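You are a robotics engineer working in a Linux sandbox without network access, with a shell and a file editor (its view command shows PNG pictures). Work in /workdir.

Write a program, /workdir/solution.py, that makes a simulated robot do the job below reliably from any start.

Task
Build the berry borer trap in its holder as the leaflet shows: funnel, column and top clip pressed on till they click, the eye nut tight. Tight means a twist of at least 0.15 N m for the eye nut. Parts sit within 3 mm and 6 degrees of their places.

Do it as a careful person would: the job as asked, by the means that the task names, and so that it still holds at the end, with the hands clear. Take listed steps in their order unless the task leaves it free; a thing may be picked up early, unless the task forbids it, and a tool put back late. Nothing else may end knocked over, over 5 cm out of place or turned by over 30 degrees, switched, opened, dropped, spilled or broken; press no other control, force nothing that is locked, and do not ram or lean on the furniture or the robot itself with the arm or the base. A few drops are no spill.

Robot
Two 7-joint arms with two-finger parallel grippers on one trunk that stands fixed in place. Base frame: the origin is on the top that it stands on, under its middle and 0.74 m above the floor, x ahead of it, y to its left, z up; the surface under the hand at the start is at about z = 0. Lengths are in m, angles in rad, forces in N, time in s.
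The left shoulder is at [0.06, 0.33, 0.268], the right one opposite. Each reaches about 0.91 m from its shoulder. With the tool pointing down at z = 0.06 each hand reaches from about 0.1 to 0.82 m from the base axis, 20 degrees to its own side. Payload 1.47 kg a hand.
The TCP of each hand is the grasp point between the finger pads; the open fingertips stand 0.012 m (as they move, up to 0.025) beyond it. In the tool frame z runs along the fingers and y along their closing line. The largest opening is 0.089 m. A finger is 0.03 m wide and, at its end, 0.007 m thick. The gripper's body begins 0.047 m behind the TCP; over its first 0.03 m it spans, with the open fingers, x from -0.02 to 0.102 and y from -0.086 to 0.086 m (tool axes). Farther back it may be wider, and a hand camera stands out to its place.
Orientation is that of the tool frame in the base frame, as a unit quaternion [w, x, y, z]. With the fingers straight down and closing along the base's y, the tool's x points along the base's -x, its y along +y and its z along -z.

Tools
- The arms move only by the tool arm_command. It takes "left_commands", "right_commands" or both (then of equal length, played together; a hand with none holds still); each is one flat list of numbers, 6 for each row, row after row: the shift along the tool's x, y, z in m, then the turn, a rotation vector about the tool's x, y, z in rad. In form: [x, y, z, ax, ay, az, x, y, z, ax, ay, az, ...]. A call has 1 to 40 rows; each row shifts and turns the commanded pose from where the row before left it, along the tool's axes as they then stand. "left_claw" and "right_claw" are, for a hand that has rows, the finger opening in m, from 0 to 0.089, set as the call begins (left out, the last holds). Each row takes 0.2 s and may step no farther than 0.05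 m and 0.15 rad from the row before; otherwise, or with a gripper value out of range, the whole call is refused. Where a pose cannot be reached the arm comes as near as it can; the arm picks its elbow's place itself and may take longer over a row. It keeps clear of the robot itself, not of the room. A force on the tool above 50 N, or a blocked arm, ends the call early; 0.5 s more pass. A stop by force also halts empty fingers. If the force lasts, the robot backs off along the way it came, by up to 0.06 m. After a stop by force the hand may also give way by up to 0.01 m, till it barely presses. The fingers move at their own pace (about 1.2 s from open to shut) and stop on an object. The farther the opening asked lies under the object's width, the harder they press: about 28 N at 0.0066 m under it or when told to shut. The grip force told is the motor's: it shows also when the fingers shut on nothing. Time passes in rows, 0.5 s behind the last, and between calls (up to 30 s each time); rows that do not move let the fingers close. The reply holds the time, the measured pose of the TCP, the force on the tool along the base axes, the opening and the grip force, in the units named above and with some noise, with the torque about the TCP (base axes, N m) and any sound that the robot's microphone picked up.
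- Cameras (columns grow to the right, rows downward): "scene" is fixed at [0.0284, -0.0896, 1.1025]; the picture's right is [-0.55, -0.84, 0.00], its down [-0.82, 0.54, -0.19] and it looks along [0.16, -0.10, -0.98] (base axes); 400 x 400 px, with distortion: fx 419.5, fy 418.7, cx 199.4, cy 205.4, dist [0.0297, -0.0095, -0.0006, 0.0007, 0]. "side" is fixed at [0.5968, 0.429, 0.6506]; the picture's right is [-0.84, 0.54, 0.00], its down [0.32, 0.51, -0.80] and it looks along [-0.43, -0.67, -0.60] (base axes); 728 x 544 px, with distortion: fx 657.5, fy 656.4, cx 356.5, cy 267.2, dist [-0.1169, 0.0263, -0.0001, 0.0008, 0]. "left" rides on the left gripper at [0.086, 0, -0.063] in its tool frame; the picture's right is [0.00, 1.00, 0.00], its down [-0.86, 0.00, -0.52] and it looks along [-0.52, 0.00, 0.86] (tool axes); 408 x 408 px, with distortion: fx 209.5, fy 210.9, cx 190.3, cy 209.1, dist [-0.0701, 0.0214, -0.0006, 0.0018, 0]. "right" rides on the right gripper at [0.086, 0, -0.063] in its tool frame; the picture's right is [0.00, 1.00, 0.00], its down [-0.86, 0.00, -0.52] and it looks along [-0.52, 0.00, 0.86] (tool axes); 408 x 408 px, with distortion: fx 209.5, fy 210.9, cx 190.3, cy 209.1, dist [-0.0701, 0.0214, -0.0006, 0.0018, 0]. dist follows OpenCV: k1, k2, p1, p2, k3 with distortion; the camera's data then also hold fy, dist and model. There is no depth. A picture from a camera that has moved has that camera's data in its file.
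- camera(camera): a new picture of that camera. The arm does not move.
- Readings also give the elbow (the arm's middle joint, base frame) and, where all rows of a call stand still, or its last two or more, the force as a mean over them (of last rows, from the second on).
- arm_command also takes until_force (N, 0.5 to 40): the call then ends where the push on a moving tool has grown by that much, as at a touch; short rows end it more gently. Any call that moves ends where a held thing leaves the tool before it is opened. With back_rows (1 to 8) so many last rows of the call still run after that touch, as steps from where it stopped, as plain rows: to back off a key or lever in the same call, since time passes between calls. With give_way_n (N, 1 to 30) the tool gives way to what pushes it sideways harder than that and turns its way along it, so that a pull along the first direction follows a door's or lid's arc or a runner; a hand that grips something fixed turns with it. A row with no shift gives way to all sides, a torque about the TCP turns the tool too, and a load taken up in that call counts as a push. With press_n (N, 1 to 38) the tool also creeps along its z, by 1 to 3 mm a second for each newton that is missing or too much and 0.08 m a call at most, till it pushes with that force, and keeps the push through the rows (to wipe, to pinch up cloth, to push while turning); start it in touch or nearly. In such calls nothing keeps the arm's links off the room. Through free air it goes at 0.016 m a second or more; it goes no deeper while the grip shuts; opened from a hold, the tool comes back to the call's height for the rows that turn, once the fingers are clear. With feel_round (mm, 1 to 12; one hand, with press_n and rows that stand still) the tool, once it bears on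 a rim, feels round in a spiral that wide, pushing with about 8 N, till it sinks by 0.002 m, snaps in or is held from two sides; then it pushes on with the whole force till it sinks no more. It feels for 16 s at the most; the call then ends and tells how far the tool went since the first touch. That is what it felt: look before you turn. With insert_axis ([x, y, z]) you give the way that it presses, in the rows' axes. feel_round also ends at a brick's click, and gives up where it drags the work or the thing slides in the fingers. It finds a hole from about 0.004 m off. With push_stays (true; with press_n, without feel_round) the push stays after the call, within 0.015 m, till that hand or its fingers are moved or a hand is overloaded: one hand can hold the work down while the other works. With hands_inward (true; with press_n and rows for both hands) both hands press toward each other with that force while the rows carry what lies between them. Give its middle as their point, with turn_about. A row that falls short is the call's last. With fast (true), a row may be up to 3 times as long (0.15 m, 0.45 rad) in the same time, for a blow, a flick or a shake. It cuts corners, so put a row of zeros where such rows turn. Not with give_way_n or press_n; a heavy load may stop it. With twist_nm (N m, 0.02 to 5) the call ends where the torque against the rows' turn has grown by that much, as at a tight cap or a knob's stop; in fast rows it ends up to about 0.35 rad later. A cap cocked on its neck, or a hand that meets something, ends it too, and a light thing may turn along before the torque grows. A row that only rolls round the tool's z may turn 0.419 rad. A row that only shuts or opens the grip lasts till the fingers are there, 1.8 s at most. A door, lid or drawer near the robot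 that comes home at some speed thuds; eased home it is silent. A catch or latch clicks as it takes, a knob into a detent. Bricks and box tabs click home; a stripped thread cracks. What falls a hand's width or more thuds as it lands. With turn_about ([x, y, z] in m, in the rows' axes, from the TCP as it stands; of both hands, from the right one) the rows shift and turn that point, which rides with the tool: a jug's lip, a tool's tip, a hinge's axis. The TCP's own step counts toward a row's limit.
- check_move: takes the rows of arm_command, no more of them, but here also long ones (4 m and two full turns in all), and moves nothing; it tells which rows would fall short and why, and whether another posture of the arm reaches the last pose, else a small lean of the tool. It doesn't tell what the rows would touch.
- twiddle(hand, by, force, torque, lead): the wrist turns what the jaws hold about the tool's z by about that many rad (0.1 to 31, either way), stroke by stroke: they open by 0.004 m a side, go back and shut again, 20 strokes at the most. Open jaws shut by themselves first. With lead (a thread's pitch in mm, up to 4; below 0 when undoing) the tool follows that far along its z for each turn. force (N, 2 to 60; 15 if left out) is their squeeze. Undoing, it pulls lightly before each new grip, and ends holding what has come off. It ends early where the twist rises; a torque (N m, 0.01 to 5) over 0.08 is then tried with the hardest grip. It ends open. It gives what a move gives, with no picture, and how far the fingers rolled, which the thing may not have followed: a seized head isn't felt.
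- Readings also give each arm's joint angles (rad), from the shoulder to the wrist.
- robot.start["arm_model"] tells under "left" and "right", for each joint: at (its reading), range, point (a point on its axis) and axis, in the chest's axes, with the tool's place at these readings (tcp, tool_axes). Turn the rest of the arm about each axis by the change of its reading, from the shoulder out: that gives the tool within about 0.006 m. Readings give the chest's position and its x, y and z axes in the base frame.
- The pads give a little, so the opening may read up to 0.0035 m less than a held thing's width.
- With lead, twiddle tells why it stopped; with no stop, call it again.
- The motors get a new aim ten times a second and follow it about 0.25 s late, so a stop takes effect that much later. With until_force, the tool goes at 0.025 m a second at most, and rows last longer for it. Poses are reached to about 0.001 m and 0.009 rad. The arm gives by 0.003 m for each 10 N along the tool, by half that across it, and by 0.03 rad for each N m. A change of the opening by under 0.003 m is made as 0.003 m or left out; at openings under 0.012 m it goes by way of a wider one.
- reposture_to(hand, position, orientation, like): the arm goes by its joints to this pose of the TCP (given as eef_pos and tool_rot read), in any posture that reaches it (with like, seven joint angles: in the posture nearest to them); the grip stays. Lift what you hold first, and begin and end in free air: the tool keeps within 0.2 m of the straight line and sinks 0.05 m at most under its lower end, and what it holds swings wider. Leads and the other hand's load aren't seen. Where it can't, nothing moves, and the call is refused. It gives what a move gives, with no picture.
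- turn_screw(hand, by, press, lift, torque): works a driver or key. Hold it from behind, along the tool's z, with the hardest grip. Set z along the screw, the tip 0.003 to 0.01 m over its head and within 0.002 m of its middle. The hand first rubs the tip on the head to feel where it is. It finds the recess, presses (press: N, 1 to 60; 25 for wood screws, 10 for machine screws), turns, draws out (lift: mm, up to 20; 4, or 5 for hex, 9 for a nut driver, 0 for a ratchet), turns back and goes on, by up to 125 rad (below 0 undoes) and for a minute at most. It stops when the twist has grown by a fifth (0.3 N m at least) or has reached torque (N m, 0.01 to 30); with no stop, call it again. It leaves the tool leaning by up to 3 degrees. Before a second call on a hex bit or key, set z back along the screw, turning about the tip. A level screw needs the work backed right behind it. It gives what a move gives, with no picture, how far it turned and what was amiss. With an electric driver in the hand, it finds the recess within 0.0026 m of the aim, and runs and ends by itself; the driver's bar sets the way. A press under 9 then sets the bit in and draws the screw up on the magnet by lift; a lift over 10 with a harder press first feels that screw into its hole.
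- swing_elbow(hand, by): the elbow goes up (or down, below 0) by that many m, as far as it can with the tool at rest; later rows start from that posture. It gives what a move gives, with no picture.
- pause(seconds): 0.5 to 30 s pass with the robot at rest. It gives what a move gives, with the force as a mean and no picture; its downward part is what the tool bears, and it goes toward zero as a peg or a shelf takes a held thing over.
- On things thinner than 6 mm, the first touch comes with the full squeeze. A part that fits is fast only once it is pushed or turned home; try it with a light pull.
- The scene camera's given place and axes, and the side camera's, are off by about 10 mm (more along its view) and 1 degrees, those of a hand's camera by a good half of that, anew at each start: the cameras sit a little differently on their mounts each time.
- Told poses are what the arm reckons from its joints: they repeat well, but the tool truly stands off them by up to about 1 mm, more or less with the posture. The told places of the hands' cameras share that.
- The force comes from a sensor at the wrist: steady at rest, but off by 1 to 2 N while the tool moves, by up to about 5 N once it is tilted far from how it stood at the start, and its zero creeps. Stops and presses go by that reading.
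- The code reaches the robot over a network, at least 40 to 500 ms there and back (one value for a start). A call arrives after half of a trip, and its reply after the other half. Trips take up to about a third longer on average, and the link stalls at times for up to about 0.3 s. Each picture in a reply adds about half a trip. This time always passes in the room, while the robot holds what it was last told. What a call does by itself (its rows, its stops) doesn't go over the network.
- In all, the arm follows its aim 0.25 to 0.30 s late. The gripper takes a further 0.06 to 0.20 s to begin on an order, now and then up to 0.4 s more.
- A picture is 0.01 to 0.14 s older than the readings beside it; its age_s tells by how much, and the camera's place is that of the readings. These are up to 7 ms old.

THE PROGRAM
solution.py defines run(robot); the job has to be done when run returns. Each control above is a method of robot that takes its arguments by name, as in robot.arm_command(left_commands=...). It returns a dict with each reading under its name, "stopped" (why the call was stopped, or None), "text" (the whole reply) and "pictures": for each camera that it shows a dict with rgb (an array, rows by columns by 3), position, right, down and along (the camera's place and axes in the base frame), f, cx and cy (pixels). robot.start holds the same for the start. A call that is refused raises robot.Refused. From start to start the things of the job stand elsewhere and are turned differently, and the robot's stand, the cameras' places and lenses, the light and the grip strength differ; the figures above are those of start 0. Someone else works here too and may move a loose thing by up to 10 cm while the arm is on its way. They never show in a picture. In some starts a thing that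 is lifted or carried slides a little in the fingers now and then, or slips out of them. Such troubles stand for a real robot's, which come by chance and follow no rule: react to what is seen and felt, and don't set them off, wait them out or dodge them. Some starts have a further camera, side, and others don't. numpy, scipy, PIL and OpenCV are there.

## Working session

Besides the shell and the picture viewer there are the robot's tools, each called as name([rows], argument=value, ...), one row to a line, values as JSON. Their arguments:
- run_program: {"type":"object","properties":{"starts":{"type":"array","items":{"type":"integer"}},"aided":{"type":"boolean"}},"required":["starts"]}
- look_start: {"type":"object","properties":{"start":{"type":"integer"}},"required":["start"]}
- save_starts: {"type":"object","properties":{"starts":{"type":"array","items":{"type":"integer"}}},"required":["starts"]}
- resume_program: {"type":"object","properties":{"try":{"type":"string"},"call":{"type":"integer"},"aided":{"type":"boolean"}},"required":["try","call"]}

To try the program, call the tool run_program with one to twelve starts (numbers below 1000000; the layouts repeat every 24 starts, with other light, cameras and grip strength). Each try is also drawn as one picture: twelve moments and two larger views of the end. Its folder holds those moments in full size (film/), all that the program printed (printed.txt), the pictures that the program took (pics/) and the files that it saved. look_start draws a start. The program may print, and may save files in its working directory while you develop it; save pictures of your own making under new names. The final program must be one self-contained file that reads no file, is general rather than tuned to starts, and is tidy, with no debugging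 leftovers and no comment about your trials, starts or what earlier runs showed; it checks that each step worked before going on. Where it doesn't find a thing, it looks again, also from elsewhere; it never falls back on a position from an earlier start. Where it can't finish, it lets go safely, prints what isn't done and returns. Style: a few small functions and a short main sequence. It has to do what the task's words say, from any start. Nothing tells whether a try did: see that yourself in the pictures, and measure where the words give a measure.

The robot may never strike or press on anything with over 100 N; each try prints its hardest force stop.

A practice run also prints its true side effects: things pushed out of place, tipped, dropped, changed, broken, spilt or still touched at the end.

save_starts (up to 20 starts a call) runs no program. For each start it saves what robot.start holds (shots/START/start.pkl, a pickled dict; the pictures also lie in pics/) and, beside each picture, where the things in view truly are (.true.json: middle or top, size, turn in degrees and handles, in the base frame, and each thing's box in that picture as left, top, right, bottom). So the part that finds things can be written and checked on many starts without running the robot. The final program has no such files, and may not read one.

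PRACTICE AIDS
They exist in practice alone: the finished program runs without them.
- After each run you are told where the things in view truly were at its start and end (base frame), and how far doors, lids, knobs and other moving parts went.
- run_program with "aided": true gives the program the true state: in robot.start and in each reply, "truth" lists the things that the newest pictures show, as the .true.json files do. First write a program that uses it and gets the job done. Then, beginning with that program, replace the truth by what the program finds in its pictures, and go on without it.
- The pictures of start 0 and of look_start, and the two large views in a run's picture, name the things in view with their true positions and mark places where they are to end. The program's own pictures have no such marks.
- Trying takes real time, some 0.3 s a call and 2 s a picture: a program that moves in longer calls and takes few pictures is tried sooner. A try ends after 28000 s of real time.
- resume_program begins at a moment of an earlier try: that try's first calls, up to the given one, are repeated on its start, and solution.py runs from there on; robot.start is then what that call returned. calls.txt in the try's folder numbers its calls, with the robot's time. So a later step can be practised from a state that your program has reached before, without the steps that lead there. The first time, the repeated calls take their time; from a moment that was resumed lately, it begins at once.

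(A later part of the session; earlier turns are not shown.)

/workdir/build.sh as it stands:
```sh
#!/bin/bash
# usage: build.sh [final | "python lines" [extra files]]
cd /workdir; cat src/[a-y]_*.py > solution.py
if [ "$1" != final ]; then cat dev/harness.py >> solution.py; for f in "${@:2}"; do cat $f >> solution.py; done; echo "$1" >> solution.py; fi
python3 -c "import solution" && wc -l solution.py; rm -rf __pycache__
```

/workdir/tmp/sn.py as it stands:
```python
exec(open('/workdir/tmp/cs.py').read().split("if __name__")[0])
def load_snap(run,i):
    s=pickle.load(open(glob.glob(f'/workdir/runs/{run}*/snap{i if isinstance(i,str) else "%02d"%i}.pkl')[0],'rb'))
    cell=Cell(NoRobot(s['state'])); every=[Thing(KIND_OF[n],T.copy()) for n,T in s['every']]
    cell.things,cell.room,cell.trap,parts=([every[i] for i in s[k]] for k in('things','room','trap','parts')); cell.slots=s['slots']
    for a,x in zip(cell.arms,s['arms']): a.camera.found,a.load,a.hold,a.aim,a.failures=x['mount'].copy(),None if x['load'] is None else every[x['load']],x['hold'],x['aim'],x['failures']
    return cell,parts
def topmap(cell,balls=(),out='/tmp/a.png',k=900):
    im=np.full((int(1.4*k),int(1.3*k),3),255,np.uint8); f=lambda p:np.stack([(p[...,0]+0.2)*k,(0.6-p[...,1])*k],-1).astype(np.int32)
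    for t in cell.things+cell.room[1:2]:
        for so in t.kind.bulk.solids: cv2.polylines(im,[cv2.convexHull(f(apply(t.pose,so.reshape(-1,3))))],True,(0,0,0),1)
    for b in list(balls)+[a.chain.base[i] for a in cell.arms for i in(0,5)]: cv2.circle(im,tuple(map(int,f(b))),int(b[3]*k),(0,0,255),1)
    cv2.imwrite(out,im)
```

run_program(starts=[412,413,414,415,416,417,418,419,420,421,422,423])

```text
start 412: the program ran to its end; ended at 798 s after 419 calls; force stops 0; side effects: none; picture: runs/053_start412/film.png
truly, at the start (base frame, m): catch jar middle [0.043, -0.112, 0.031], turned 77.0 degrees; lift strainer middle [0.382, -0.114, 0.039], turned 133.0 degrees; trap vane middle [0.484, -0.356, 0.04], turned -42.0 degrees; trap vane middle [0.509, -0.33, 0.04], turned -42.0 degrees; trap vane middle [0.533, -0.303, 0.04], turned -42.0 degrees; trap vane middle [0.557, -0.277, 0.04], turned -42.0 degrees; lure vial middle [0.313, -0.43, 0.026], turned 10.0 degrees; rain roof middle [0.6, -0.469, 0.016], turned -7.0 degrees; trap funnel middle [0.17, 0.036, 0.038], turned 44.0 degrees; slotted column middle [0.225, -0.112, 0.018], turned 92.0 degrees; top clip middle [0.253, -0.393, 0.029], turned 75.0 degrees; eye nut middle [0.135, 0.201, 0.008], turned 21.0 degrees; leaflet middle [0.473, 0.082, 0.133], turned -38.0 degrees
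truly, at the end (base frame, m): catch jar middle [0.333, -0.203, 0.039], turned 136.0 degrees; lift strainer middle [0.333, -0.204, 0.051], turned 136.0 degrees; trap vane middle [0.359, -0.176, 0.146], turned 46.0 degrees; trap vane middle [0.307, -0.176, 0.146], turned -44.0 degrees; trap vane middle [0.308, -0.229, 0.146], turned 46.0 degrees; trap vane middle [0.36, -0.229, 0.146], turned -44.0 degrees; rain roof middle [0.334, -0.203, 0.219], turned 42.0 degrees; trap funnel middle [0.333, -0.203, 0.098], turned 46.0 degrees; slotted column middle [0.333, -0.203, 0.153], turned 136.0 degrees; eye nut middle [0.333, -0.203, 0.253], turned 141.0 degrees; leaflet middle [0.473, 0.082, 0.133], turned -38.0 degrees

start 413: the program ran to its end; ended at 924 s after 449 calls; force stops 0; side effects: none; picture: runs/053_start413/film.png
truly, at the start (base frame, m): catch jar middle [0.19, -0.197, 0.031], turned -80.0 degrees; lift strainer middle [0.048, -0.189, 0.039], turned -82.0 degrees; trap vane middle [0.288, -0.468, 0.04], turned -90.0 degrees; trap vane middle [0.324, -0.468, 0.04], turned -90.0 degrees; trap vane middle [0.36, -0.468, 0.04], turned -90.0 degrees; trap vane middle [0.396, -0.468, 0.04], turned -90.0 degrees; lure vial middle [0.106, -0.489, 0.026], turned 74.0 degrees; rain roof middle [0.361, -0.666, 0.016], turned 164.0 degrees; trap funnel middle [0.271, 0.038, 0.038], turned -84.0 degrees; slotted column middle [0.479, -0.356, 0.018], turned 87.0 degrees; top clip middle [0.296, -0.131, 0.029], turned -178.0 degrees; eye nut middle [0.401, 0.154, 0.008], turned -86.0 degrees; leaflet middle [0.612, -0.237, 0.133], turned -86.0 degrees
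truly, at the end (base frame, m): catch jar middle [0.298, -0.253, 0.039], turned -1.0 degrees; lift strainer middle [0.298, -0.253, 0.051], turned -91.0 degrees; trap vane middle [0.335, -0.254, 0.146], turned -2.0 degrees; trap vane middle [0.299, -0.216, 0.146], turned 89.0 degrees; trap vane middle [0.261, -0.253, 0.146], turned 179.0 degrees; trap vane middle [0.297, -0.291, 0.146], turned -91.0 degrees; lure vial middle [0.298, -0.254, 0.184], turned 101.0 degrees; rain roof middle [0.298, -0.254, 0.219], turned 134.0 degrees; trap funnel middle [0.298, -0.253, 0.098], turned -91.0 degrees; slotted column middle [0.298, -0.253, 0.153], turned 89.0 degrees; top clip middle [0.298, -0.253, 0.214], turned 89.0 degrees; eye nut middle [0.298, -0.253, 0.253], turned 46.0 degrees
the funnel does not show in the hand
the funnel is not where it was

start 414: the program ran to its end; ended at 849 s after 436 calls; force stops 0; side effects: none; picture: runs/053_start414/film.png
truly, at the start (base frame, m): catch jar middle [0.182, -0.251, 0.031], turned 171.0 degrees; lift strainer middle [0.349, 0.251, 0.039], turned -138.0 degrees; trap vane middle [0.245, -0.379, 0.04], turned -91.0 degrees; trap vane middle [0.281, -0.379, 0.04], turned -91.0 degrees; trap vane middle [0.317, -0.38, 0.04], turned -91.0 degrees; trap vane middle [0.353, -0.381, 0.04], turned -91.0 degrees; lure vial middle [0.17, -0.194, 0.026], turned -71.0 degrees; rain roof middle [0.203, -0.543, 0.016], turned 175.0 degrees; trap funnel middle [0.201, 0.076, 0.038], turned -128.0 degrees; slotted column middle [0.386, -0.199, 0.018], turned 156.0 degrees; top clip middle [0.103, -0.1, 0.029], turned -48.0 degrees; eye nut middle [0.432, 0.069, 0.008], turned 37.0 degrees; leaflet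 middle [0.601, -0.125, 0.133], turned -101.0 degrees
truly, at the end (base frame, m): catch jar middle [0.26, -0.164, 0.039], turned 178.0 degrees; lift strainer middle [0.261, -0.165, 0.051], turned 178.0 degrees; trap vane middle [0.262, -0.127, 0.146], turned 87.0 degrees; trap vane middle [0.223, -0.163, 0.146], turned -3.0 degrees; trap vane middle [0.258, -0.201, 0.146], turned 88.0 degrees; trap vane middle [0.298, -0.166, 0.146], turned -2.0 degrees; lure vial middle [0.26, -0.164, 0.184], turned -82.0 degrees; rain roof middle [0.26, -0.164, 0.219], turned -85.0 degrees; trap funnel middle [0.26, -0.164, 0.098], turned -93.0 degrees; slotted column middle [0.26, -0.164, 0.153], turned 177.0 degrees; top clip middle [0.26, -0.164, 0.214], turned -3.0 degrees; eye nut middle [0.26, -0.164, 0.253], turned 31.0 degrees

start 415: the program ran to its end; ended at 840 s after 407 calls; force stops 0; side effects: none; picture: runs/053_start415/film.png
truly, at the start (base frame, m): catch jar middle [0.124, -0.118, 0.031], turned 156.0 degrees; lift strainer middle [0.397, -0.086, 0.039], turned 30.0 degrees; trap vane middle [0.309, -0.225, 0.04], turned -85.0 degrees; trap vane middle [0.345, -0.222, 0.04], turned -85.0 degrees; trap vane middle [0.381, -0.219, 0.04], turned -85.0 degrees; trap vane middle [0.417, -0.216, 0.04], turned -85.0 degrees; lure vial middle [0.169, -0.053, 0.026], turned 99.0 degrees; rain roof middle [0.3, -0.366, 0.016], turned 55.0 degrees; trap funnel middle [0.269, 0.106, 0.038], turned 118.0 degrees; slotted column middle [0.404, 0.191, 0.018], turned 68.0 degrees; top clip middle [0.158, -0.223, 0.029], turned 47.0 degrees; eye nut middle [0.086, 0.067, 0.008], turned -86.0 degrees; leaflet middle [0.616, -0.065, 0.133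], turned -79.0 degrees
truly, at the end (base frame, m): catch jar middle [0.301, -0.01, 0.039], turned -176.0 degrees; lift strainer middle [0.302, -0.01, 0.051], turned 4.0 degrees; trap vane middle [0.339, -0.007, 0.146], turned 4.0 degrees; trap vane middle [0.299, 0.027, 0.146], turned -86.0 degrees; trap vane middle [0.265, -0.012, 0.146], turned 3.0 degrees; trap vane middle [0.304, -0.046, 0.146], turned -86.0 degrees; lure vial middle [0.301, -0.01, 0.184], turned 51.0 degrees; rain roof middle [0.302, -0.009, 0.219], turned 57.0 degrees; trap funnel middle [0.301, -0.01, 0.098], turned 94.0 degrees; slotted column middle [0.301, -0.01, 0.153], turned 94.0 degrees; top clip middle [0.301, -0.01, 0.214], turned 4.0 degrees; eye nut middle [0.301, -0.01, 0.253], turned 65.0 degrees
the left hand got no hold of the top clip

start 416: the program ran to its end; ended at 963 s after 521 calls; force stops 0; side effects: none; picture: runs/053_start416/film.png
truly, at the start (base frame, m): catch jar middle [0.159, -0.126, 0.031], turned -108.0 degrees; lift strainer middle [-0.006, 0.178, 0.039], turned 160.0 degrees; trap vane middle [0.434, -0.274, 0.04], turned -39.0 degrees; trap vane middle [0.456, -0.246, 0.04], turned -39.0 degrees; trap vane middle [0.479, -0.218, 0.04], turned -39.0 degrees; trap vane middle [0.502, -0.19, 0.04], turned -39.0 degrees; lure vial middle [0.097, -0.067, 0.026], turned 56.0 degrees; rain roof middle [0.609, -0.349, 0.016], turned -151.0 degrees; trap funnel middle [0.124, 0.095, 0.038], turned -72.0 degrees; slotted column middle [0.228, -0.409, 0.018], turned 76.0 degrees; top clip middle [0.354, -0.215, 0.029], turned 73.0 degrees; eye nut middle [-0.008, -0.216, 0.008], turned 96.0 degrees; leaflet middle [0.55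, 0.035, 0.133], turned -37.0 degrees
truly, at the end (base frame, m): catch jar middle [0.274, -0.13, 0.039], turned -131.0 degrees; lift strainer middle [0.273, -0.13, 0.051], turned -131.0 degrees; trap vane middle [0.302, -0.154, 0.146], turned 139.0 degrees; trap vane middle [0.298, -0.101, 0.146], turned 49.0 degrees; trap vane middle [0.246, -0.105, 0.146], turned -40.0 degrees; trap vane middle [0.249, -0.157, 0.146], turned 49.0 degrees; lure vial middle [0.274, -0.129, 0.184], turned 25.0 degrees; rain roof middle [0.273, -0.129, 0.219], turned -117.0 degrees; trap funnel middle [0.274, -0.13, 0.098], turned -131.0 degrees; slotted column middle [0.274, -0.13, 0.153], turned 49.0 degrees; top clip middle [0.274, -0.13, 0.214], turned 49.0 degrees; eye nut middle [0.274, -0.13, 0.253], turned 83.0 degrees
the right hand got no hold of the lift strainer
the lift strainer is not where it was
the right hand got no hold of the lift strainer
the right hand got no hold of the lift strainer
the right hand got no hold of the lift strainer
the right hand got no hold of the lift strainer

start 417: the program ran to its end; ended at 843 s after 449 calls; force stops 0; side effects: none; picture: runs/053_start417/film.png
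truly, at the start (base frame, m): catch jar middle [0.16, -0.209, 0.031], turned 161.0 degrees; lift strainer middle [0.324, 0.231, 0.039], turned 172.0 degrees; trap vane middle [0.272, -0.409, 0.04], turned -89.0 degrees; trap vane middle [0.308, -0.408, 0.04], turned -89.0 degrees; trap vane middle [0.344, -0.407, 0.04], turned -89.0 degrees; trap vane middle [0.38, -0.407, 0.04], turned -89.0 degrees; lure vial middle [0.427, -0.49, 0.026], turned -141.0 degrees; rain roof middle [0.384, -0.645, 0.016], turned -171.0 degrees; trap funnel middle [0.208, 0.04, 0.038], turned -82.0 degrees; slotted column middle [0.407, -0.282, 0.018], turned 77.0 degrees; top clip middle [0.339, -0.015, 0.029], turned -35.0 degrees; eye nut middle [0.153, -0.096, 0.008], turned -79.0 degrees; leaflet middle [0.606, -0.247, 0.133], turned -96.0 degrees
truly, at the end (base frame, m): catch jar middle [0.279, -0.194, 0.039], turned 179.0 degrees; lift strainer middle [0.279, -0.194, 0.051], turned 179.0 degrees; trap vane middle [0.279, -0.23, 0.146], turned -90.0 degrees; trap vane middle [0.242, -0.193, 0.146], turned 0.0 degrees; trap vane middle [0.279, -0.156, 0.146], turned -91.0 degrees; trap vane middle [0.317, -0.194, 0.146], turned -1.0 degrees; lure vial middle [0.28, -0.193, 0.184], turned -67.0 degrees; rain roof middle [0.28, -0.194, 0.219], turned -35.0 degrees; trap funnel middle [0.279, -0.194, 0.098], turned -91.0 degrees; slotted column middle [0.279, -0.194, 0.153], turned 89.0 degrees; top clip middle [0.279, -0.194, 0.214], turned -91.0 degrees; eye nut middle [0.279, -0.194, 0.253], turned 120.0 degrees
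the left hand got no hold of the lift strainer
the lift strainer is not where it was

start 418: the program ran to its end; ended at 1109 s after 733 calls; force stops 0; side effects: none; picture: runs/053_start418/film.png
truly, at the start (base frame, m): catch jar middle [0.227, -0.034, 0.031], turned 130.0 degrees; lift strainer middle [0.25, -0.311, 0.039], turned 85.0 degrees; trap vane middle [0.243, -0.395, 0.04], turned -89.0 degrees; trap vane middle [0.279, -0.394, 0.04], turned -89.0 degrees; trap vane middle [0.315, -0.393, 0.04], turned -89.0 degrees; trap vane middle [0.351, -0.392, 0.04], turned -89.0 degrees; lure vial middle [0.163, -0.575, 0.026], turned -48.0 degrees; rain roof middle [0.473, -0.501, 0.016], turned -82.0 degrees; trap funnel middle [0.243, 0.094, 0.038], turned 87.0 degrees; slotted column middle [0.371, -0.222, 0.018], turned -179.0 degrees; top clip middle [0.129, -0.076, 0.029], turned 109.0 degrees; eye nut middle [0.028, 0.077, 0.008], turned 0.0 degrees; leaflet middle [0.544, -0.179, 0.133], turned -84.0 degrees
truly, at the end (base frame, m): catch jar middle [0.25, -0.18, 0.039], turned 91.0 degrees; lift strainer middle [0.25, -0.18, 0.051], turned 91.0 degrees; trap vane middle [0.249, -0.143, 0.146], turned 92.0 degrees; trap vane middle [0.287, -0.179, 0.146], turned 1.0 degrees; trap vane middle [0.251, -0.217, 0.146], turned 91.0 degrees; trap vane middle [0.213, -0.181, 0.146], turned 1.0 degrees; lure vial middle [0.25, -0.18, 0.184], turned 36.0 degrees; rain roof middle [0.251, -0.18, 0.219], turned 37.0 degrees; trap funnel middle [0.25, -0.18, 0.098], turned 91.0 degrees; slotted column middle [0.25, -0.18, 0.153], turned 91.0 degrees; top clip middle [0.25, -0.18, 0.214], turned 92.0 degrees; eye nut middle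 [0.028, 0.077, 0.008], turned 0.0 degrees
the left hand did not get there (out of reach)
the vane is not where it was
the vane is not where it was
the eye nut could not be picked
the eye nut could not be picked
the eye nut could not be picked
the eye nut could not be picked
the eye nut could not be picked
the eye nut could not be picked
the eye nut could not be picked
the eye nut could not be picked
the eye nut could not be picked
the eye nut could not be picked
Stopped: the eye nut could not be handled. Not done: eye nut.

start 419: the program ran to its end; ended at 856 s after 442 calls; force stops 0; side effects: none; picture: runs/053_start419/film.png
truly, at the start (base frame, m): catch jar middle [0.442, -0.101, 0.031], turned -88.0 degrees; lift strainer middle [0.169, -0.273, 0.039], turned -102.0 degrees; trap vane middle [0.341, -0.378, 0.04], turned -84.0 degrees; trap vane middle [0.377, -0.374, 0.04], turned -84.0 degrees; trap vane middle [0.413, -0.37, 0.04], turned -84.0 degrees; trap vane middle [0.449, -0.366, 0.04], turned -84.0 degrees; lure vial middle [0.207, -0.209, 0.026], turned -48.0 degrees; rain roof middle [0.42, -0.542, 0.016], turned -112.0 degrees; trap funnel middle [0.325, 0.1, 0.038], turned -110.0 degrees; slotted column middle [0.465, -0.001, 0.018], turned 91.0 degrees; top clip middle [0.124, -0.121, 0.029], turned -113.0 degrees; eye nut middle [0.415, 0.283, 0.008], turned -11.0 degrees; leaflet middle [0.667, -0.193, 0.133], turned -72.0 degrees
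truly, at the end (base frame, m): catch jar middle [0.329, -0.163, 0.039], turned -85.0 degrees; lift strainer middle [0.329, -0.164, 0.051], turned -85.0 degrees; trap vane middle [0.366, -0.161, 0.146], turned 5.0 degrees; trap vane middle [0.326, -0.127, 0.146], turned -85.0 degrees; trap vane middle [0.292, -0.167, 0.146], turned 5.0 degrees; trap vane middle [0.332, -0.201, 0.146], turned -85.0 degrees; lure vial middle [0.328, -0.163, 0.184], turned -26.0 degrees; rain roof middle [0.329, -0.164, 0.219], turned -46.0 degrees; trap funnel middle [0.329, -0.163, 0.098], turned -175.0 degrees; slotted column middle [0.329, -0.163, 0.153], turned 95.0 degrees; top clip middle [0.329, -0.163, 0.214], turned -85.0 degrees; eye nut middle [0.329, -0.163, 0.253], turned 54.0 degrees
the catch jar is not where it was

start 420: the program ran to its end; ended at 461 s after 146 calls; force stops 0; side effects: none; picture: runs/053_start420/film.png
truly, at the start (base frame, m): catch jar middle [0.252, -0.399, 0.031], turned -25.0 degrees; lift strainer middle [-0.051, -0.082, 0.039], turned 120.0 degrees; trap vane middle [0.462, -0.382, 0.04], turned -44.0 degrees; trap vane middle [0.487, -0.356, 0.04], turned -44.0 degrees; trap vane middle [0.512, -0.33, 0.04], turned -44.0 degrees; trap vane middle [0.537, -0.305, 0.04], turned -44.0 degrees; lure vial middle [0.382, -0.322, 0.026], turned -44.0 degrees; rain roof middle [0.565, -0.603, 0.016], turned -39.0 degrees; trap funnel middle [0.225, -0.064, 0.038], turned 71.0 degrees; slotted column middle [0.371, -0.496, 0.018], turned 120.0 degrees; top clip middle [0.467, -0.196, 0.029], turned 134.0 degrees; eye nut middle [0.064, -0.123, 0.008], turned 102.0 degrees; leaflet middle [0.462, 0.057, 0.133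], turned -41.0 degrees
truly, at the end (base frame, m): catch jar middle [0.316, -0.225, 0.039], turned -45.0 degrees; lift strainer middle [-0.111, -0.012, 0.039], turned 124.0 degrees; trap vane middle [0.462, -0.382, 0.04], turned -44.0 degrees; trap vane middle [0.487, -0.356, 0.04], turned -44.0 degrees; trap vane middle [0.512, -0.33, 0.04], turned -44.0 degrees; trap vane middle [0.537, -0.305, 0.04], turned -44.0 degrees; lure vial middle [0.382, -0.322, 0.026], turned -44.0 degrees; rain roof middle [0.565, -0.603, 0.016], turned -39.0 degrees; trap funnel middle [0.225, -0.064, 0.038], turned 71.0 degrees; slotted column middle [0.371, -0.496, 0.018], turned 120.0 degrees; top clip middle [0.467, -0.196, 0.029], turned 134.0 degrees; eye nut middle [0.064, -0.123, 0.008], turned 102.0 degrees
the right hand got no hold of the lift strainer
the lift strainer is not where it was
the lift strainer could not be picked
the lift strainer could not be picked
the lift strainer could not be picked
the lift strainer could not be picked
the lift strainer could not be picked
the lift strainer could not be picked
the lift strainer could not be picked
the lift strainer could not be picked
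Stopped: the lift strainer could not be handled. Not done: lift strainer, funnel, column, vane, vane, vane, vane, lure vial, top clip, rain roof, eye nut.

start 421: the program ran to its end; ended at 829 s after 443 calls; force stops 0; side effects: none; picture: runs/053_start421/film.png
truly, at the start (base frame, m): catch jar middle [0.356, -0.125, 0.031], turned -83.0 degrees; lift strainer middle [0.377, 0.156, 0.039], turned -170.0 degrees; trap vane middle [0.238, -0.235, 0.04], turned -94.0 degrees; trap vane middle [0.274, -0.238, 0.04], turned -94.0 degrees; trap vane middle [0.31, -0.24, 0.04], turned -94.0 degrees; trap vane middle [0.346, -0.243, 0.04], turned -94.0 degrees; lure vial middle [0.371, -0.032, 0.026], turned -67.0 degrees; rain roof middle [0.357, -0.426, 0.016], turned 176.0 degrees; trap funnel middle [0.161, 0.107, 0.038], turned 62.0 degrees; slotted column middle [0.359, 0.048, 0.018], turned 108.0 degrees; top clip middle [0.059, -0.159, 0.029], turned 135.0 degrees; eye nut middle [0.344, 0.254, 0.008], turned 133.0 degrees; leaflet middle [0.572, 0.09, 0.133], turned -85.0 degrees
truly, at the end (base frame, m): catch jar middle [0.264, -0.022, 0.039], turned -96.0 degrees; lift strainer middle [0.264, -0.022, 0.051], turned 173.0 degrees; trap vane middle [0.301, -0.026, 0.146], turned -6.0 degrees; trap vane middle [0.268, 0.015, 0.146], turned -96.0 degrees; trap vane middle [0.227, -0.018, 0.146], turned -6.0 degrees; trap vane middle [0.26, -0.059, 0.146], turned -96.0 degrees; lure vial middle [0.264, -0.022, 0.184], turned -62.0 degrees; rain roof middle [0.265, -0.022, 0.219], turned -110.0 degrees; trap funnel middle [0.264, -0.022, 0.098], turned 84.0 degrees; slotted column middle [0.264, -0.022, 0.153], turned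 84.0 degrees; top clip middle [0.264, -0.022, 0.214], turned -6.0 degrees; eye nut middle [0.264, -0.022, 0.253], turned 162.0 degrees
the eye nut is not where it was

start 422: the program ran to its end; ended at 817 s after 427 calls; force stops 0; side effects: none; picture: runs/053_start422/film.png
truly, at the start (base frame, m): catch jar middle [0.428, -0.114, 0.031], turned 58.0 degrees; lift strainer middle [0.197, 0.153, 0.039], turned -118.0 degrees; trap vane middle [0.273, -0.444, 0.04], turned -86.0 degrees; trap vane middle [0.308, -0.441, 0.04], turned -86.0 degrees; trap vane middle [0.344, -0.439, 0.04], turned -86.0 degrees; trap vane middle [0.38, -0.436, 0.04], turned -86.0 degrees; lure vial middle [0.087, -0.188, 0.026], turned -90.0 degrees; rain roof middle [0.535, -0.538, 0.016], turned -100.0 degrees; trap funnel middle [0.277, -0.083, 0.038], turned 171.0 degrees; slotted column middle [0.362, -0.271, 0.018], turned -149.0 degrees; top clip middle [0.427, -0.357, 0.029], turned -66.0 degrees; eye nut middle [0.124, -0.054, 0.008], turned -86.0 degrees; leaflet middle [0.606, -0.188, 0.133], turned -89.0 degrees
truly, at the end (base frame, m): catch jar middle [0.268, -0.229, 0.039], turned 2.0 degrees; lift strainer middle [0.268, -0.228, 0.051], turned 2.0 degrees; trap vane middle [0.306, -0.227, 0.146], turned 2.0 degrees; trap vane middle [0.267, -0.192, 0.146], turned 93.0 degrees; trap vane middle [0.232, -0.23, 0.146], turned -178.0 degrees; trap vane middle [0.27, -0.266, 0.146], turned -88.0 degrees; lure vial middle [0.268, -0.229, 0.184], turned -123.0 degrees; rain roof middle [0.268, -0.228, 0.219], turned -41.0 degrees; trap funnel middle [0.268, -0.229, 0.098], turned 92.0 degrees; slotted column middle [0.268, -0.229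, 0.153], turned 92.0 degrees; top clip middle [0.268, -0.229, 0.214], turned 2.0 degrees; eye nut middle [0.268, -0.229, 0.253], turned 16.0 degrees

start 423: the program ran to its end; ended at 803 s after 419 calls; force stops 0; side effects: none; picture: runs/053_start423/film.png
truly, at the start (base frame, m): catch jar middle [0.332, -0.027, 0.031], turned -110.0 degrees; lift strainer middle [0.196, 0.026, 0.039], turned 171.0 degrees; trap vane middle [0.256, -0.404, 0.04], turned -90.0 degrees; trap vane middle [0.292, -0.404, 0.04], turned -90.0 degrees; trap vane middle [0.328, -0.404, 0.04], turned -90.0 degrees; trap vane middle [0.364, -0.404, 0.04], turned -90.0 degrees; lure vial middle [0.388, -0.24, 0.026], turned -129.0 degrees; rain roof middle [0.259, -0.554, 0.016], turned -10.0 degrees; trap funnel middle [0.34, 0.127, 0.038], turned -92.0 degrees; slotted column middle [0.404, -0.508, 0.018], turned -162.0 degrees; top clip middle [0.124, -0.094, 0.029], turned -157.0 degrees; eye nut middle [0.229, -0.047, 0.008], turned 156.0 degrees; leaflet middle [0.588, -0.158, 0.133], turned -84.0 degrees
truly, at the end (base frame, m): catch jar middle [0.268, -0.189, 0.039], turned -92.0 degrees; lift strainer middle [0.268, -0.188, 0.051], turned 178.0 degrees; trap vane middle [0.269, -0.152, 0.146], turned -92.0 degrees; trap vane middle [0.23, -0.188, 0.146], turned -2.0 degrees; trap vane middle [0.267, -0.227, 0.146], turned 88.0 degrees; trap vane middle [0.305, -0.19, 0.146], turned -2.0 degrees; lure vial middle [0.267, -0.188, 0.184], turned -109.0 degrees; rain roof middle [0.269, -0.188, 0.219], turned -65.0 degrees; trap funnel middle [0.268, -0.189, 0.098], turned -92.0 degrees; slotted column middle [0.268, -0.189, 0.153], turned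 -1.0 degrees; top clip middle [0.268, -0.189, 0.214], turned 179.0 degrees; eye nut middle [0.268, -0.189, 0.253], turned 70.0 degrees
the left hand did not get there (out of reach)
```

View /workdir/runs/053_start420/film.png

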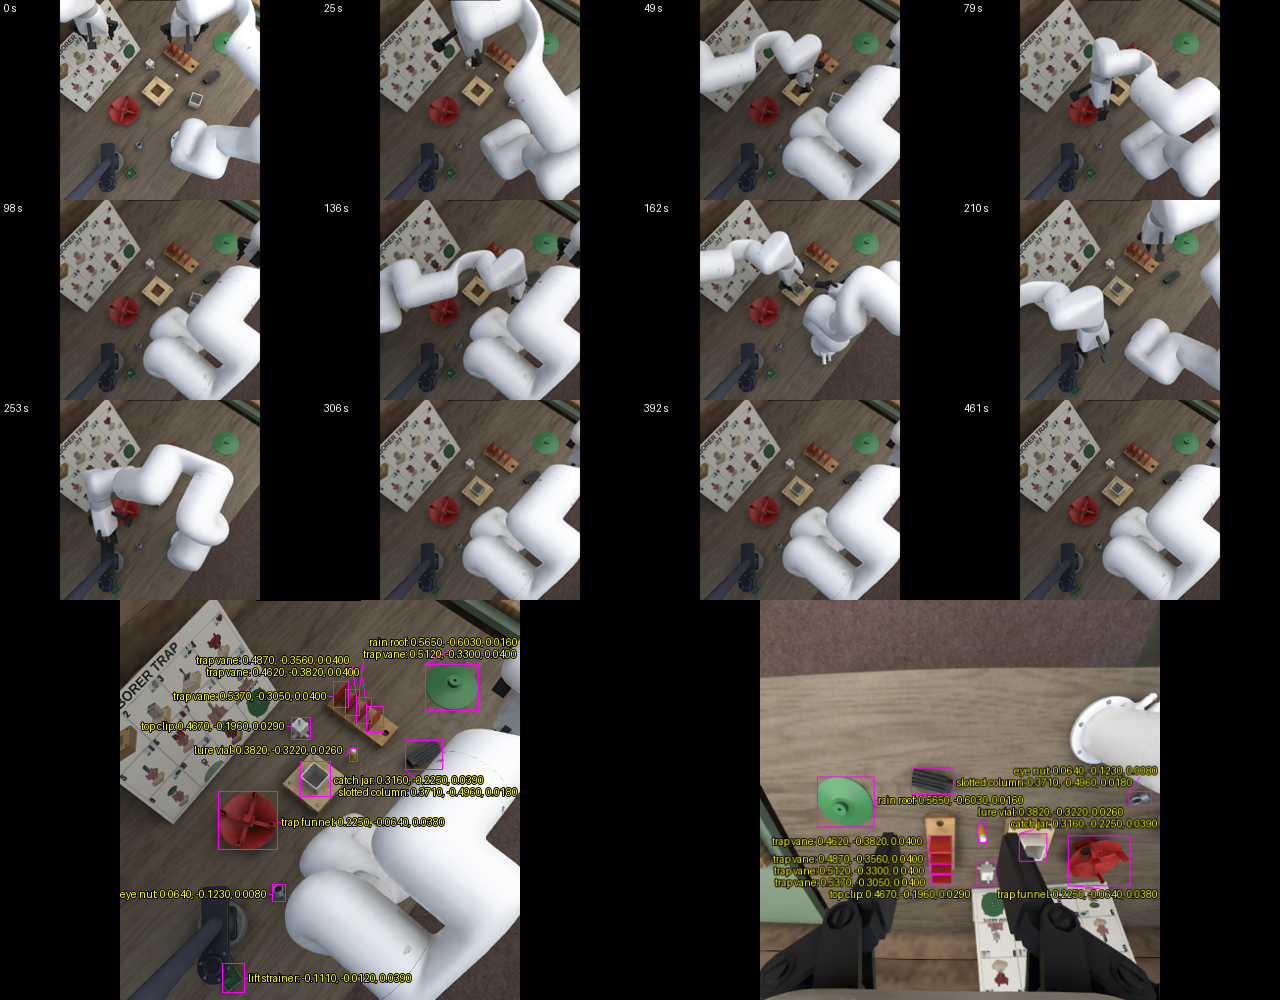

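```bash
cd /workdir && cat tmp/dropbench.py && sed -n '30,$p' tmp/hobench.py && sed -n '1,/^class View/p' dev/mock.py && sed -n '5,$p' tmp/base2.py | cut -c1-220
```

```text
exec(open('/workdir/tmp/sn.py').read())
RUNS=['029_start103','029_start104','029_start105','029_start108','029_start109','029_start110','029_start111','029_start112','029_start5','030_start115','030_start116']
def scene(seed):
    rng=np.random.default_rng(seed); i=[0,1,2,3,4,6,8,9,10,11][seed%10]
    cell,parts=load_snap(RUNS[rng.integers(len(RUNS))],i); step=STEPS[i]
    parts=sorted(parts,key=lambda p:[s.kind for s in STEPS].index(p.kind)); part=next(p for p in parts if p.kind is step.kind and p not in cell.trap)
    for a in cell.arms: a.failures=[]
    kind=part.kind; obst=cell.obstacles(part)[1:]; bases=np.vstack([a.chain.base for a in cell.arms])
    pts=np.c_[kind.shape.edges[0],np.zeros(len(kind.shape.edges[0]))][::3]
    def room(T): b=carried(T,pts); return min([room_among(b,[o],0.05)+o.kind.berth for o in obst]+[room_between(b,bases)])
    while True:
        s=rng.random(); p=(s*part.middle+(1-s)*cell.trap[0].middle+rng.normal(size=3)*0.12)*[1,1,0]
        if p[0]<-0.05: continue
        rest=spin(Z,rng.uniform(0,7))@kind.rests[rng.integers(len(kind.rests))]
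        if room(pose(p)@rest)<0: continue
        d=rng.normal(size=3)*[1,1,0]*0.08  # it rolls on till it meets something
        n=int(np.linalg.norm(d)/0.002)+1
        for k in range(n):
            if room(pose(p+d/n)@rest)<0: break
            p=p+d/n
        part.pose=pose(p)@rest
        b=carried(part.pose,pts); near=min([(room_among(b,[o],0.2)+o.kind.berth,o.name) for o in obst]+[(room_between(b,bases),'base')])
        return cell,step,part,near
if __name__=='__main__' and sys.argv[0].endswith('dropbench.py'):
    bad=0;seeds=eval(sys.argv[1])
    for seed in seeds:
        cell,step,part,near=scene(seed); t=time.time()
        c,arm,grips=plan_pick(cell,step,part)
        if not len(grips):
            bad+=1; t=time.time(); c2,_,g2=plan_rough_pick(cell,part)
            print(seed,part.name,'lean',round(lean_of(part.pose)/DEG),(part.middle*1000).round(),near[1],round(float(near[0])*1000),'| rough:',len(g2),round(c2,1),round(time.time()-t,1),flush=True)
    print('bad',bad,'of',len(seeds))
    for a in cell.arms: a.aim=a.tool
    return cell,step,part,near
if sys.argv[0].endswith('hobench.py'):
  for seed in eval(sys.argv[1]):
    cell,step,part,near=setup(seed); t=time.time(); info=f"{seed} {part.name} {lean_of(part.pose)/DEG:.0f}"
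    try: mount(cell,step,part)
    except Trouble as e: LOG.append('FAILED')
    if any('[' in l and 'open' not in l for l in LOG) or time.time()-t>60: _print(info,f'{time.time()-t:.0f}s',' '.join(LOG).replace(part.name+' ',''),flush=True)
# kinematic stand-in for the robot, with an oracle for sight (offline only)
class Refused(Exception): pass
class Mock:
    Refused=Refused
    def __init__(s,n):
        s.start=pickle.load(open(f'/workdir/shots/{n}/start.pkl','rb')); s.n=n
        s.ch={h:Chain(s.start,h) for h in('left','right')}; s.q={h:np.array(s.start[h+'_joint angles']) for h in s.ch}
        s.w={h:0.0888 for h in s.ch}; s.cmd={h:s.T(h) for h in s.ch}; s.calls=0; s.clock=0; s.pics=0; s.next_width=0; s.floor=None; s.reps=0
    def T(s,h): return s.ch[h].forward(s.q[h][None])[0][0]
    def reply(s,stopped=None,text=''):
        r=dict(stopped=stopped,text=text,clock=s.clock,pictures={}); s.calls+=1
        for h in s.ch:
            T=s.T(h); r.update({h+'_eef_pos':T[:3,3].tolist(),h+'_tool_rot':np.roll(Rotation.from_matrix(T[:3,:3]).as_quat(),1).tolist(),h+'_width':s.w[h],h+'_joint angles':s.q[h].tolist(),h+'_force':[0,0,0],h+'_wrist_torque':[0,0,0],h+'_finger_force':0})
        return r
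    def arm_command(s,**k):
        text=''; stopped=None
        for h in s.ch:
            if h+'_claw' in k: s.w[h]=k[h+'_claw'] or s.next_width; s.clock+=0.4
            rows=np.reshape(k.get(h+'_commands',[]),(-1,6)); assert len(rows)<=40
            P=pose(k.get('turn_about',(0,0,0)))
            for row in rows:
                assert np.linalg.norm(row[:3])<=0.05 and np.linalg.norm(row[3:])<=(0.419 if not row[3:5].any() else 0.15),row
                s.cmd[h]=s.cmd[h]@P@pose(row[:3],row[3:])@inv(P); s.q[h]=np.clip(s.ch[h].solve(s.cmd[h][None],s.q[h][None],3)[0][0],s.ch[h].low,s.ch[h].high); s.clock+=0.2
        s.clock+=0.8
        if k.get('until_force',0)>20 or k.get('press_n',0)>20: text='heard: snap'
        if 'twist_nm' in k:
            s.strokes=getattr(s,'strokes',0)+1
            if s.strokes>3: stopped='torque'
        return s.reply(stopped,text)
    def reposture_to(s,hand,position,orientation,like):
        s.clock+=1+np.abs(s.q[hand]-like).max()/0.9; s.reps+=1
        s.q[hand]=np.array(like); s.cmd[hand]=s.T(hand); return s.reply()
    def camera(s,camera):
        s.pics+=1; T=s.T(camera)@CAMERA
        return dict(pictures={camera:T},stopped=None,text='')
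class View:
def runlog(n,name='log.pkl'): return pickle.load(open(glob.glob(f'/workdir/runs/{n}*/{name}')[0],'rb'))
exec(open('/workdir/dev/truth.py').read())
def overlay(v,things,others=None,scale=2,crop=None,rot=True,label=''):
    im=cv2.resize((255*(np.clip(v.image[:,:,::-1],0,255)/255.)**0.8).astype(np.uint8),None,fx=scale,fy=scale,interpolation=cv2.INTER_CUBIC)
    for t in things:
        for u in v.outline(t,things if others is None else others)[1]: cv2.circle(im,tuple(int(round(8*((x+0.5)*scale-0.5))) for x in u),6,(255,255,0),-1,shift=3)
    if crop is not None:
        c=v.project(np.array(crop[0])[None])[0][0]; r=crop[1]; im=cv2.getRectSubPix(im,(int(2*r*scale),)*2,tuple(map(float,(c+0.5)*scale)))
    if rot and v.pose[2,1]>0: im=im[::-1,::-1]
    im=im.copy(); cv2.putText(im,str(label),(3,14),0,0.45,(0,255,255),1); return im
def montage(ims,cols,out='/tmp/a.png'):
    H=max(i.shape[0] for i in ims); W=max(i.shape[1] for i in ims)
    ims=[cv2.copyMakeBorder(i,0,H-i.shape[0],0,W-i.shape[1],0) for i in ims]
    while len(ims)%cols: ims.append(np.zeros_like(ims[0]))
    cv2.imwrite(out,np.vstack([np.hstack(ims[i:i+cols]) for i in range(0,len(ims),cols)]))
```

```bash
cd /workdir && for r in 418 420; do tail -110 runs/053_start$r/calls.txt | awk '{s=substr($4,1,1); if (NF>4) s=toupper(s); printf "%s%s ", s, (NR%10==1?"["$1":"int($2)"s]":"")}'; echo; done; grep -v -E "(command|camera|_to)$" runs/053_start418/calls.txt | tail -2; cat dev/truth.py | cut -c1-200
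```

```text
r[464:876s] r r r r r r r r r r[474:893s] r r r r r r r r r r[484:915s] r r r r r r r r r r[494:936s] r r r r r r r r r r[504:958s] r r r r r r r r r r[514:979s] r r r r r r r r r r[524:1003s] r r r r r r r r r r[534:1023s] a r r r r r r r r r[544:1047s] r r r r r r r r a r[554:1070s] r r r r r r r r r r[564:1091s] r r r r r r r r r 
r[37:92s] c r r r r r c r r c[47:108s] a r r r r r c a a a[57:134s] a r r c c a c r r c[67:151s] c a a a a c c a r r[77:170s] r r c a a a a a a r[87:191s] r r c r c r r r r r[97:209s] c r c r c r r r r c[107:228s] r r c a r a r r r r[117:278s] r r r r r r r r r r[127:346s] r r r r r r r r r r[137:411s] r r r r r r r r r 
# things from the true state (development only)
def truth_things(entries):
    K={k.name:k for k in (JAR,STRAINER,FUNNEL,COLUMN,VANE,VIAL,CLIP,ROOF,NUT,LEAFLET)}
    alias={'trap vane':'vane','trap funnel':'funnel','slotted column':'column'}
    seen={}
    for t in entries: seen[t['name'],tuple(t['centre']) if t['name']=='trap vane' else 0]=t
    out=[]
    for t in seen.values():
        k=K.get(alias.get(t['name'],t['name']))
        if k is None: continue
        T=pose(t['centre'],Z*t['yaw']*DEG)
        if k is COLUMN: T=T@spin(Y,t['tilt']*DEG)@shift(z=-0.0425)
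        elif k is NUT: T=T@spin(X,t['tilt']*DEG)@shift(z=-0.019); T[2,3]-=0.0004
        else: T[2,3]=t['foot_top_z'][0]
        out.append(Thing(k,T))
    v=[t for t in out if t.kind is VANE]
    if len(v)==4:
        P=np.array([t.pose[:3,3] for t in v]); c=P.mean(0); d=unit(np.linalg.svd(P-c)[2][0]); lf=[t for t in out if t.kind is LEAFLET]
        if d@(lf[0].pose[:3,1] if lf else X)<0: d=-d
        out.append(Thing(RACK,pose((c-0.018*d)*[1,1,0],np.c_[np.cross(d,Z),d,Z])))
    return out
def shot_truth(n):
    n={4:52,36:60}.get(n,n)
    n=n if os.path.isdir(f'/workdir/shots/{n}') else {4:52}.get(n%24,n%24)
    return truth_things([t for f in glob.glob(f'/workdir/shots/{n}/pics/*.true.json') for t in json.load(open(f))['things']])
```

save_starts(starts=[412,416,418,420])

```text
shots/412: start.pkl, pics/000_scene.true.json, pics/000_right.true.json, pics/000_left.true.json, pics/000_side.true.json
shots/416: start.pkl, pics/000_scene.true.json, pics/000_right.true.json, pics/000_left.true.json, pics/000_side.true.json
shots/418: start.pkl, pics/000_scene.true.json, pics/000_right.true.json, pics/000_left.true.json, pics/000_side.true.json
shots/420: start.pkl, pics/000_scene.true.json, pics/000_right.true.json, pics/000_left.true.json, pics/000_side.true.json
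```

```bash
cd /workdir && ./build.sh ""
```

```text
1949 solution.py
```

run_program(starts=[416,418,420])

```text
start 416: the program ran to its end; ended at 823 s after 445 calls; force stops 0; side effects: none; picture: runs/055_start416/film.png
truly, at the start (base frame, m): catch jar middle [0.159, -0.126, 0.031], turned -108.0 degrees; lift strainer middle [-0.006, 0.178, 0.039], turned 160.0 degrees; trap vane middle [0.434, -0.274, 0.04], turned -39.0 degrees; trap vane middle [0.456, -0.246, 0.04], turned -39.0 degrees; trap vane middle [0.479, -0.218, 0.04], turned -39.0 degrees; trap vane middle [0.502, -0.19, 0.04], turned -39.0 degrees; lure vial middle [0.097, -0.067, 0.026], turned 56.0 degrees; rain roof middle [0.609, -0.349, 0.016], turned -151.0 degrees; trap funnel middle [0.124, 0.095, 0.038], turned -72.0 degrees; slotted column middle [0.228, -0.409, 0.018], turned 76.0 degrees; top clip middle [0.354, -0.215, 0.029], turned 73.0 degrees; eye nut middle [-0.008, -0.216, 0.008], turned 96.0 degrees; leaflet middle [0.55, 0.035, 0.133], turned -37.0 degrees
truly, at the end (base frame, m): catch jar middle [0.274, -0.13, 0.039], turned -131.0 degrees; lift strainer middle [0.274, -0.13, 0.051], turned 139.0 degrees; trap vane middle [0.302, -0.154, 0.146], turned 139.0 degrees; trap vane middle [0.298, -0.102, 0.146], turned 49.0 degrees; trap vane middle [0.246, -0.105, 0.146], turned -41.0 degrees; trap vane middle [0.25, -0.157, 0.146], turned 49.0 degrees; lure vial middle [0.273, -0.129, 0.184], turned 34.0 degrees; rain roof middle [0.274, -0.13, 0.219], turned -116.0 degrees; trap funnel middle [0.274, -0.13, 0.098], turned -131.0 degrees; slotted column middle [0.274, -0.13, 0.153], turned 49.0 degrees; top clip middle [0.274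, -0.13, 0.214], turned 139.0 degrees; eye nut middle [0.274, -0.13, 0.253], turned -98.0 degrees

start 418: the program ran to its end; ended at 1070 s after 733 calls; force stops 0; side effects: none; picture: runs/055_start418/film.png
truly, at the start (base frame, m): catch jar middle [0.227, -0.034, 0.031], turned 130.0 degrees; lift strainer middle [0.25, -0.311, 0.039], turned 85.0 degrees; trap vane middle [0.243, -0.395, 0.04], turned -89.0 degrees; trap vane middle [0.279, -0.394, 0.04], turned -89.0 degrees; trap vane middle [0.315, -0.393, 0.04], turned -89.0 degrees; trap vane middle [0.351, -0.392, 0.04], turned -89.0 degrees; lure vial middle [0.163, -0.575, 0.026], turned -48.0 degrees; rain roof middle [0.473, -0.501, 0.016], turned -82.0 degrees; trap funnel middle [0.243, 0.094, 0.038], turned 87.0 degrees; slotted column middle [0.371, -0.222, 0.018], turned -179.0 degrees; top clip middle [0.129, -0.076, 0.029], turned 109.0 degrees; eye nut middle [0.028, 0.077, 0.008], turned 0.0 degrees; leaflet middle [0.544, -0.179, 0.133], turned -84.0 degrees
truly, at the end (base frame, m): catch jar middle [0.25, -0.18, 0.039], turned 91.0 degrees; lift strainer middle [0.25, -0.18, 0.051], turned 92.0 degrees; trap vane middle [0.251, -0.217, 0.146], turned -89.0 degrees; trap vane middle [0.212, -0.181, 0.146], turned 2.0 degrees; trap vane middle [0.248, -0.143, 0.146], turned -89.0 degrees; trap vane middle [0.286, -0.179, 0.146], turned -179.0 degrees; lure vial middle [0.25, -0.18, 0.184], turned -118.0 degrees; rain roof middle [0.25, -0.18, 0.219], turned -43.0 degrees; trap funnel middle [0.25, -0.18, 0.098], turned 91.0 degrees; slotted column middle [0.25, -0.18, 0.153], turned 92.0 degrees; top clip middle [0.25, -0.18, 0.214], turned 93.0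 degrees; eye nut middle [0.028, 0.077, 0.008], turned 0.0 degrees
the lure vial is not where it was
the rain roof is not where it was
the eye nut could not be picked
the eye nut could not be picked
the eye nut could not be picked
the eye nut could not be picked
the eye nut could not be picked
the eye nut could not be picked
the eye nut could not be picked
the eye nut could not be picked
the eye nut could not be picked
the eye nut could not be picked
Stopped: the eye nut could not be handled. Not done: eye nut.

start 420: the program ran to its end; ended at 1011 s after 497 calls; force stops 0; side effects: none; picture: runs/055_start420/film.png
truly, at the start (base frame, m): catch jar middle [0.252, -0.399, 0.031], turned -25.0 degrees; lift strainer middle [-0.051, -0.082, 0.039], turned 120.0 degrees; trap vane middle [0.462, -0.382, 0.04], turned -44.0 degrees; trap vane middle [0.487, -0.356, 0.04], turned -44.0 degrees; trap vane middle [0.512, -0.33, 0.04], turned -44.0 degrees; trap vane middle [0.537, -0.305, 0.04], turned -44.0 degrees; lure vial middle [0.382, -0.322, 0.026], turned -44.0 degrees; rain roof middle [0.565, -0.603, 0.016], turned -39.0 degrees; trap funnel middle [0.225, -0.064, 0.038], turned 71.0 degrees; slotted column middle [0.371, -0.496, 0.018], turned 120.0 degrees; top clip middle [0.467, -0.196, 0.029], turned 134.0 degrees; eye nut middle [0.064, -0.123, 0.008], turned 102.0 degrees; leaflet middle [0.462, 0.057, 0.133], turned -41.0 degrees
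truly, at the end (base frame, m): catch jar middle [0.316, -0.225, 0.039], turned -136.0 degrees; lift strainer middle [0.316, -0.224, 0.051], turned -45.0 degrees; trap vane middle [0.289, -0.251, 0.146], turned 44.0 degrees; trap vane middle [0.342, -0.251, 0.146], turned -46.0 degrees; trap vane middle [0.342, -0.198, 0.146], turned 44.0 degrees; trap vane middle [0.289, -0.198, 0.146], turned -46.0 degrees; lure vial middle [0.316, -0.225, 0.184], turned -35.0 degrees; rain roof middle [0.315, -0.224, 0.219], turned 67.0 degrees; trap funnel middle [0.316, -0.225, 0.098], turned 44.0 degrees; slotted column middle [0.316, -0.225, 0.153], turned 134.0 degrees; top clip middle [0.316, -0.225, 0.214], turned 134.0 degrees; eye nut middle [0.316, -0.225, 0.253], turned 123.0 degrees
the column catches 20 mm above its seat
```

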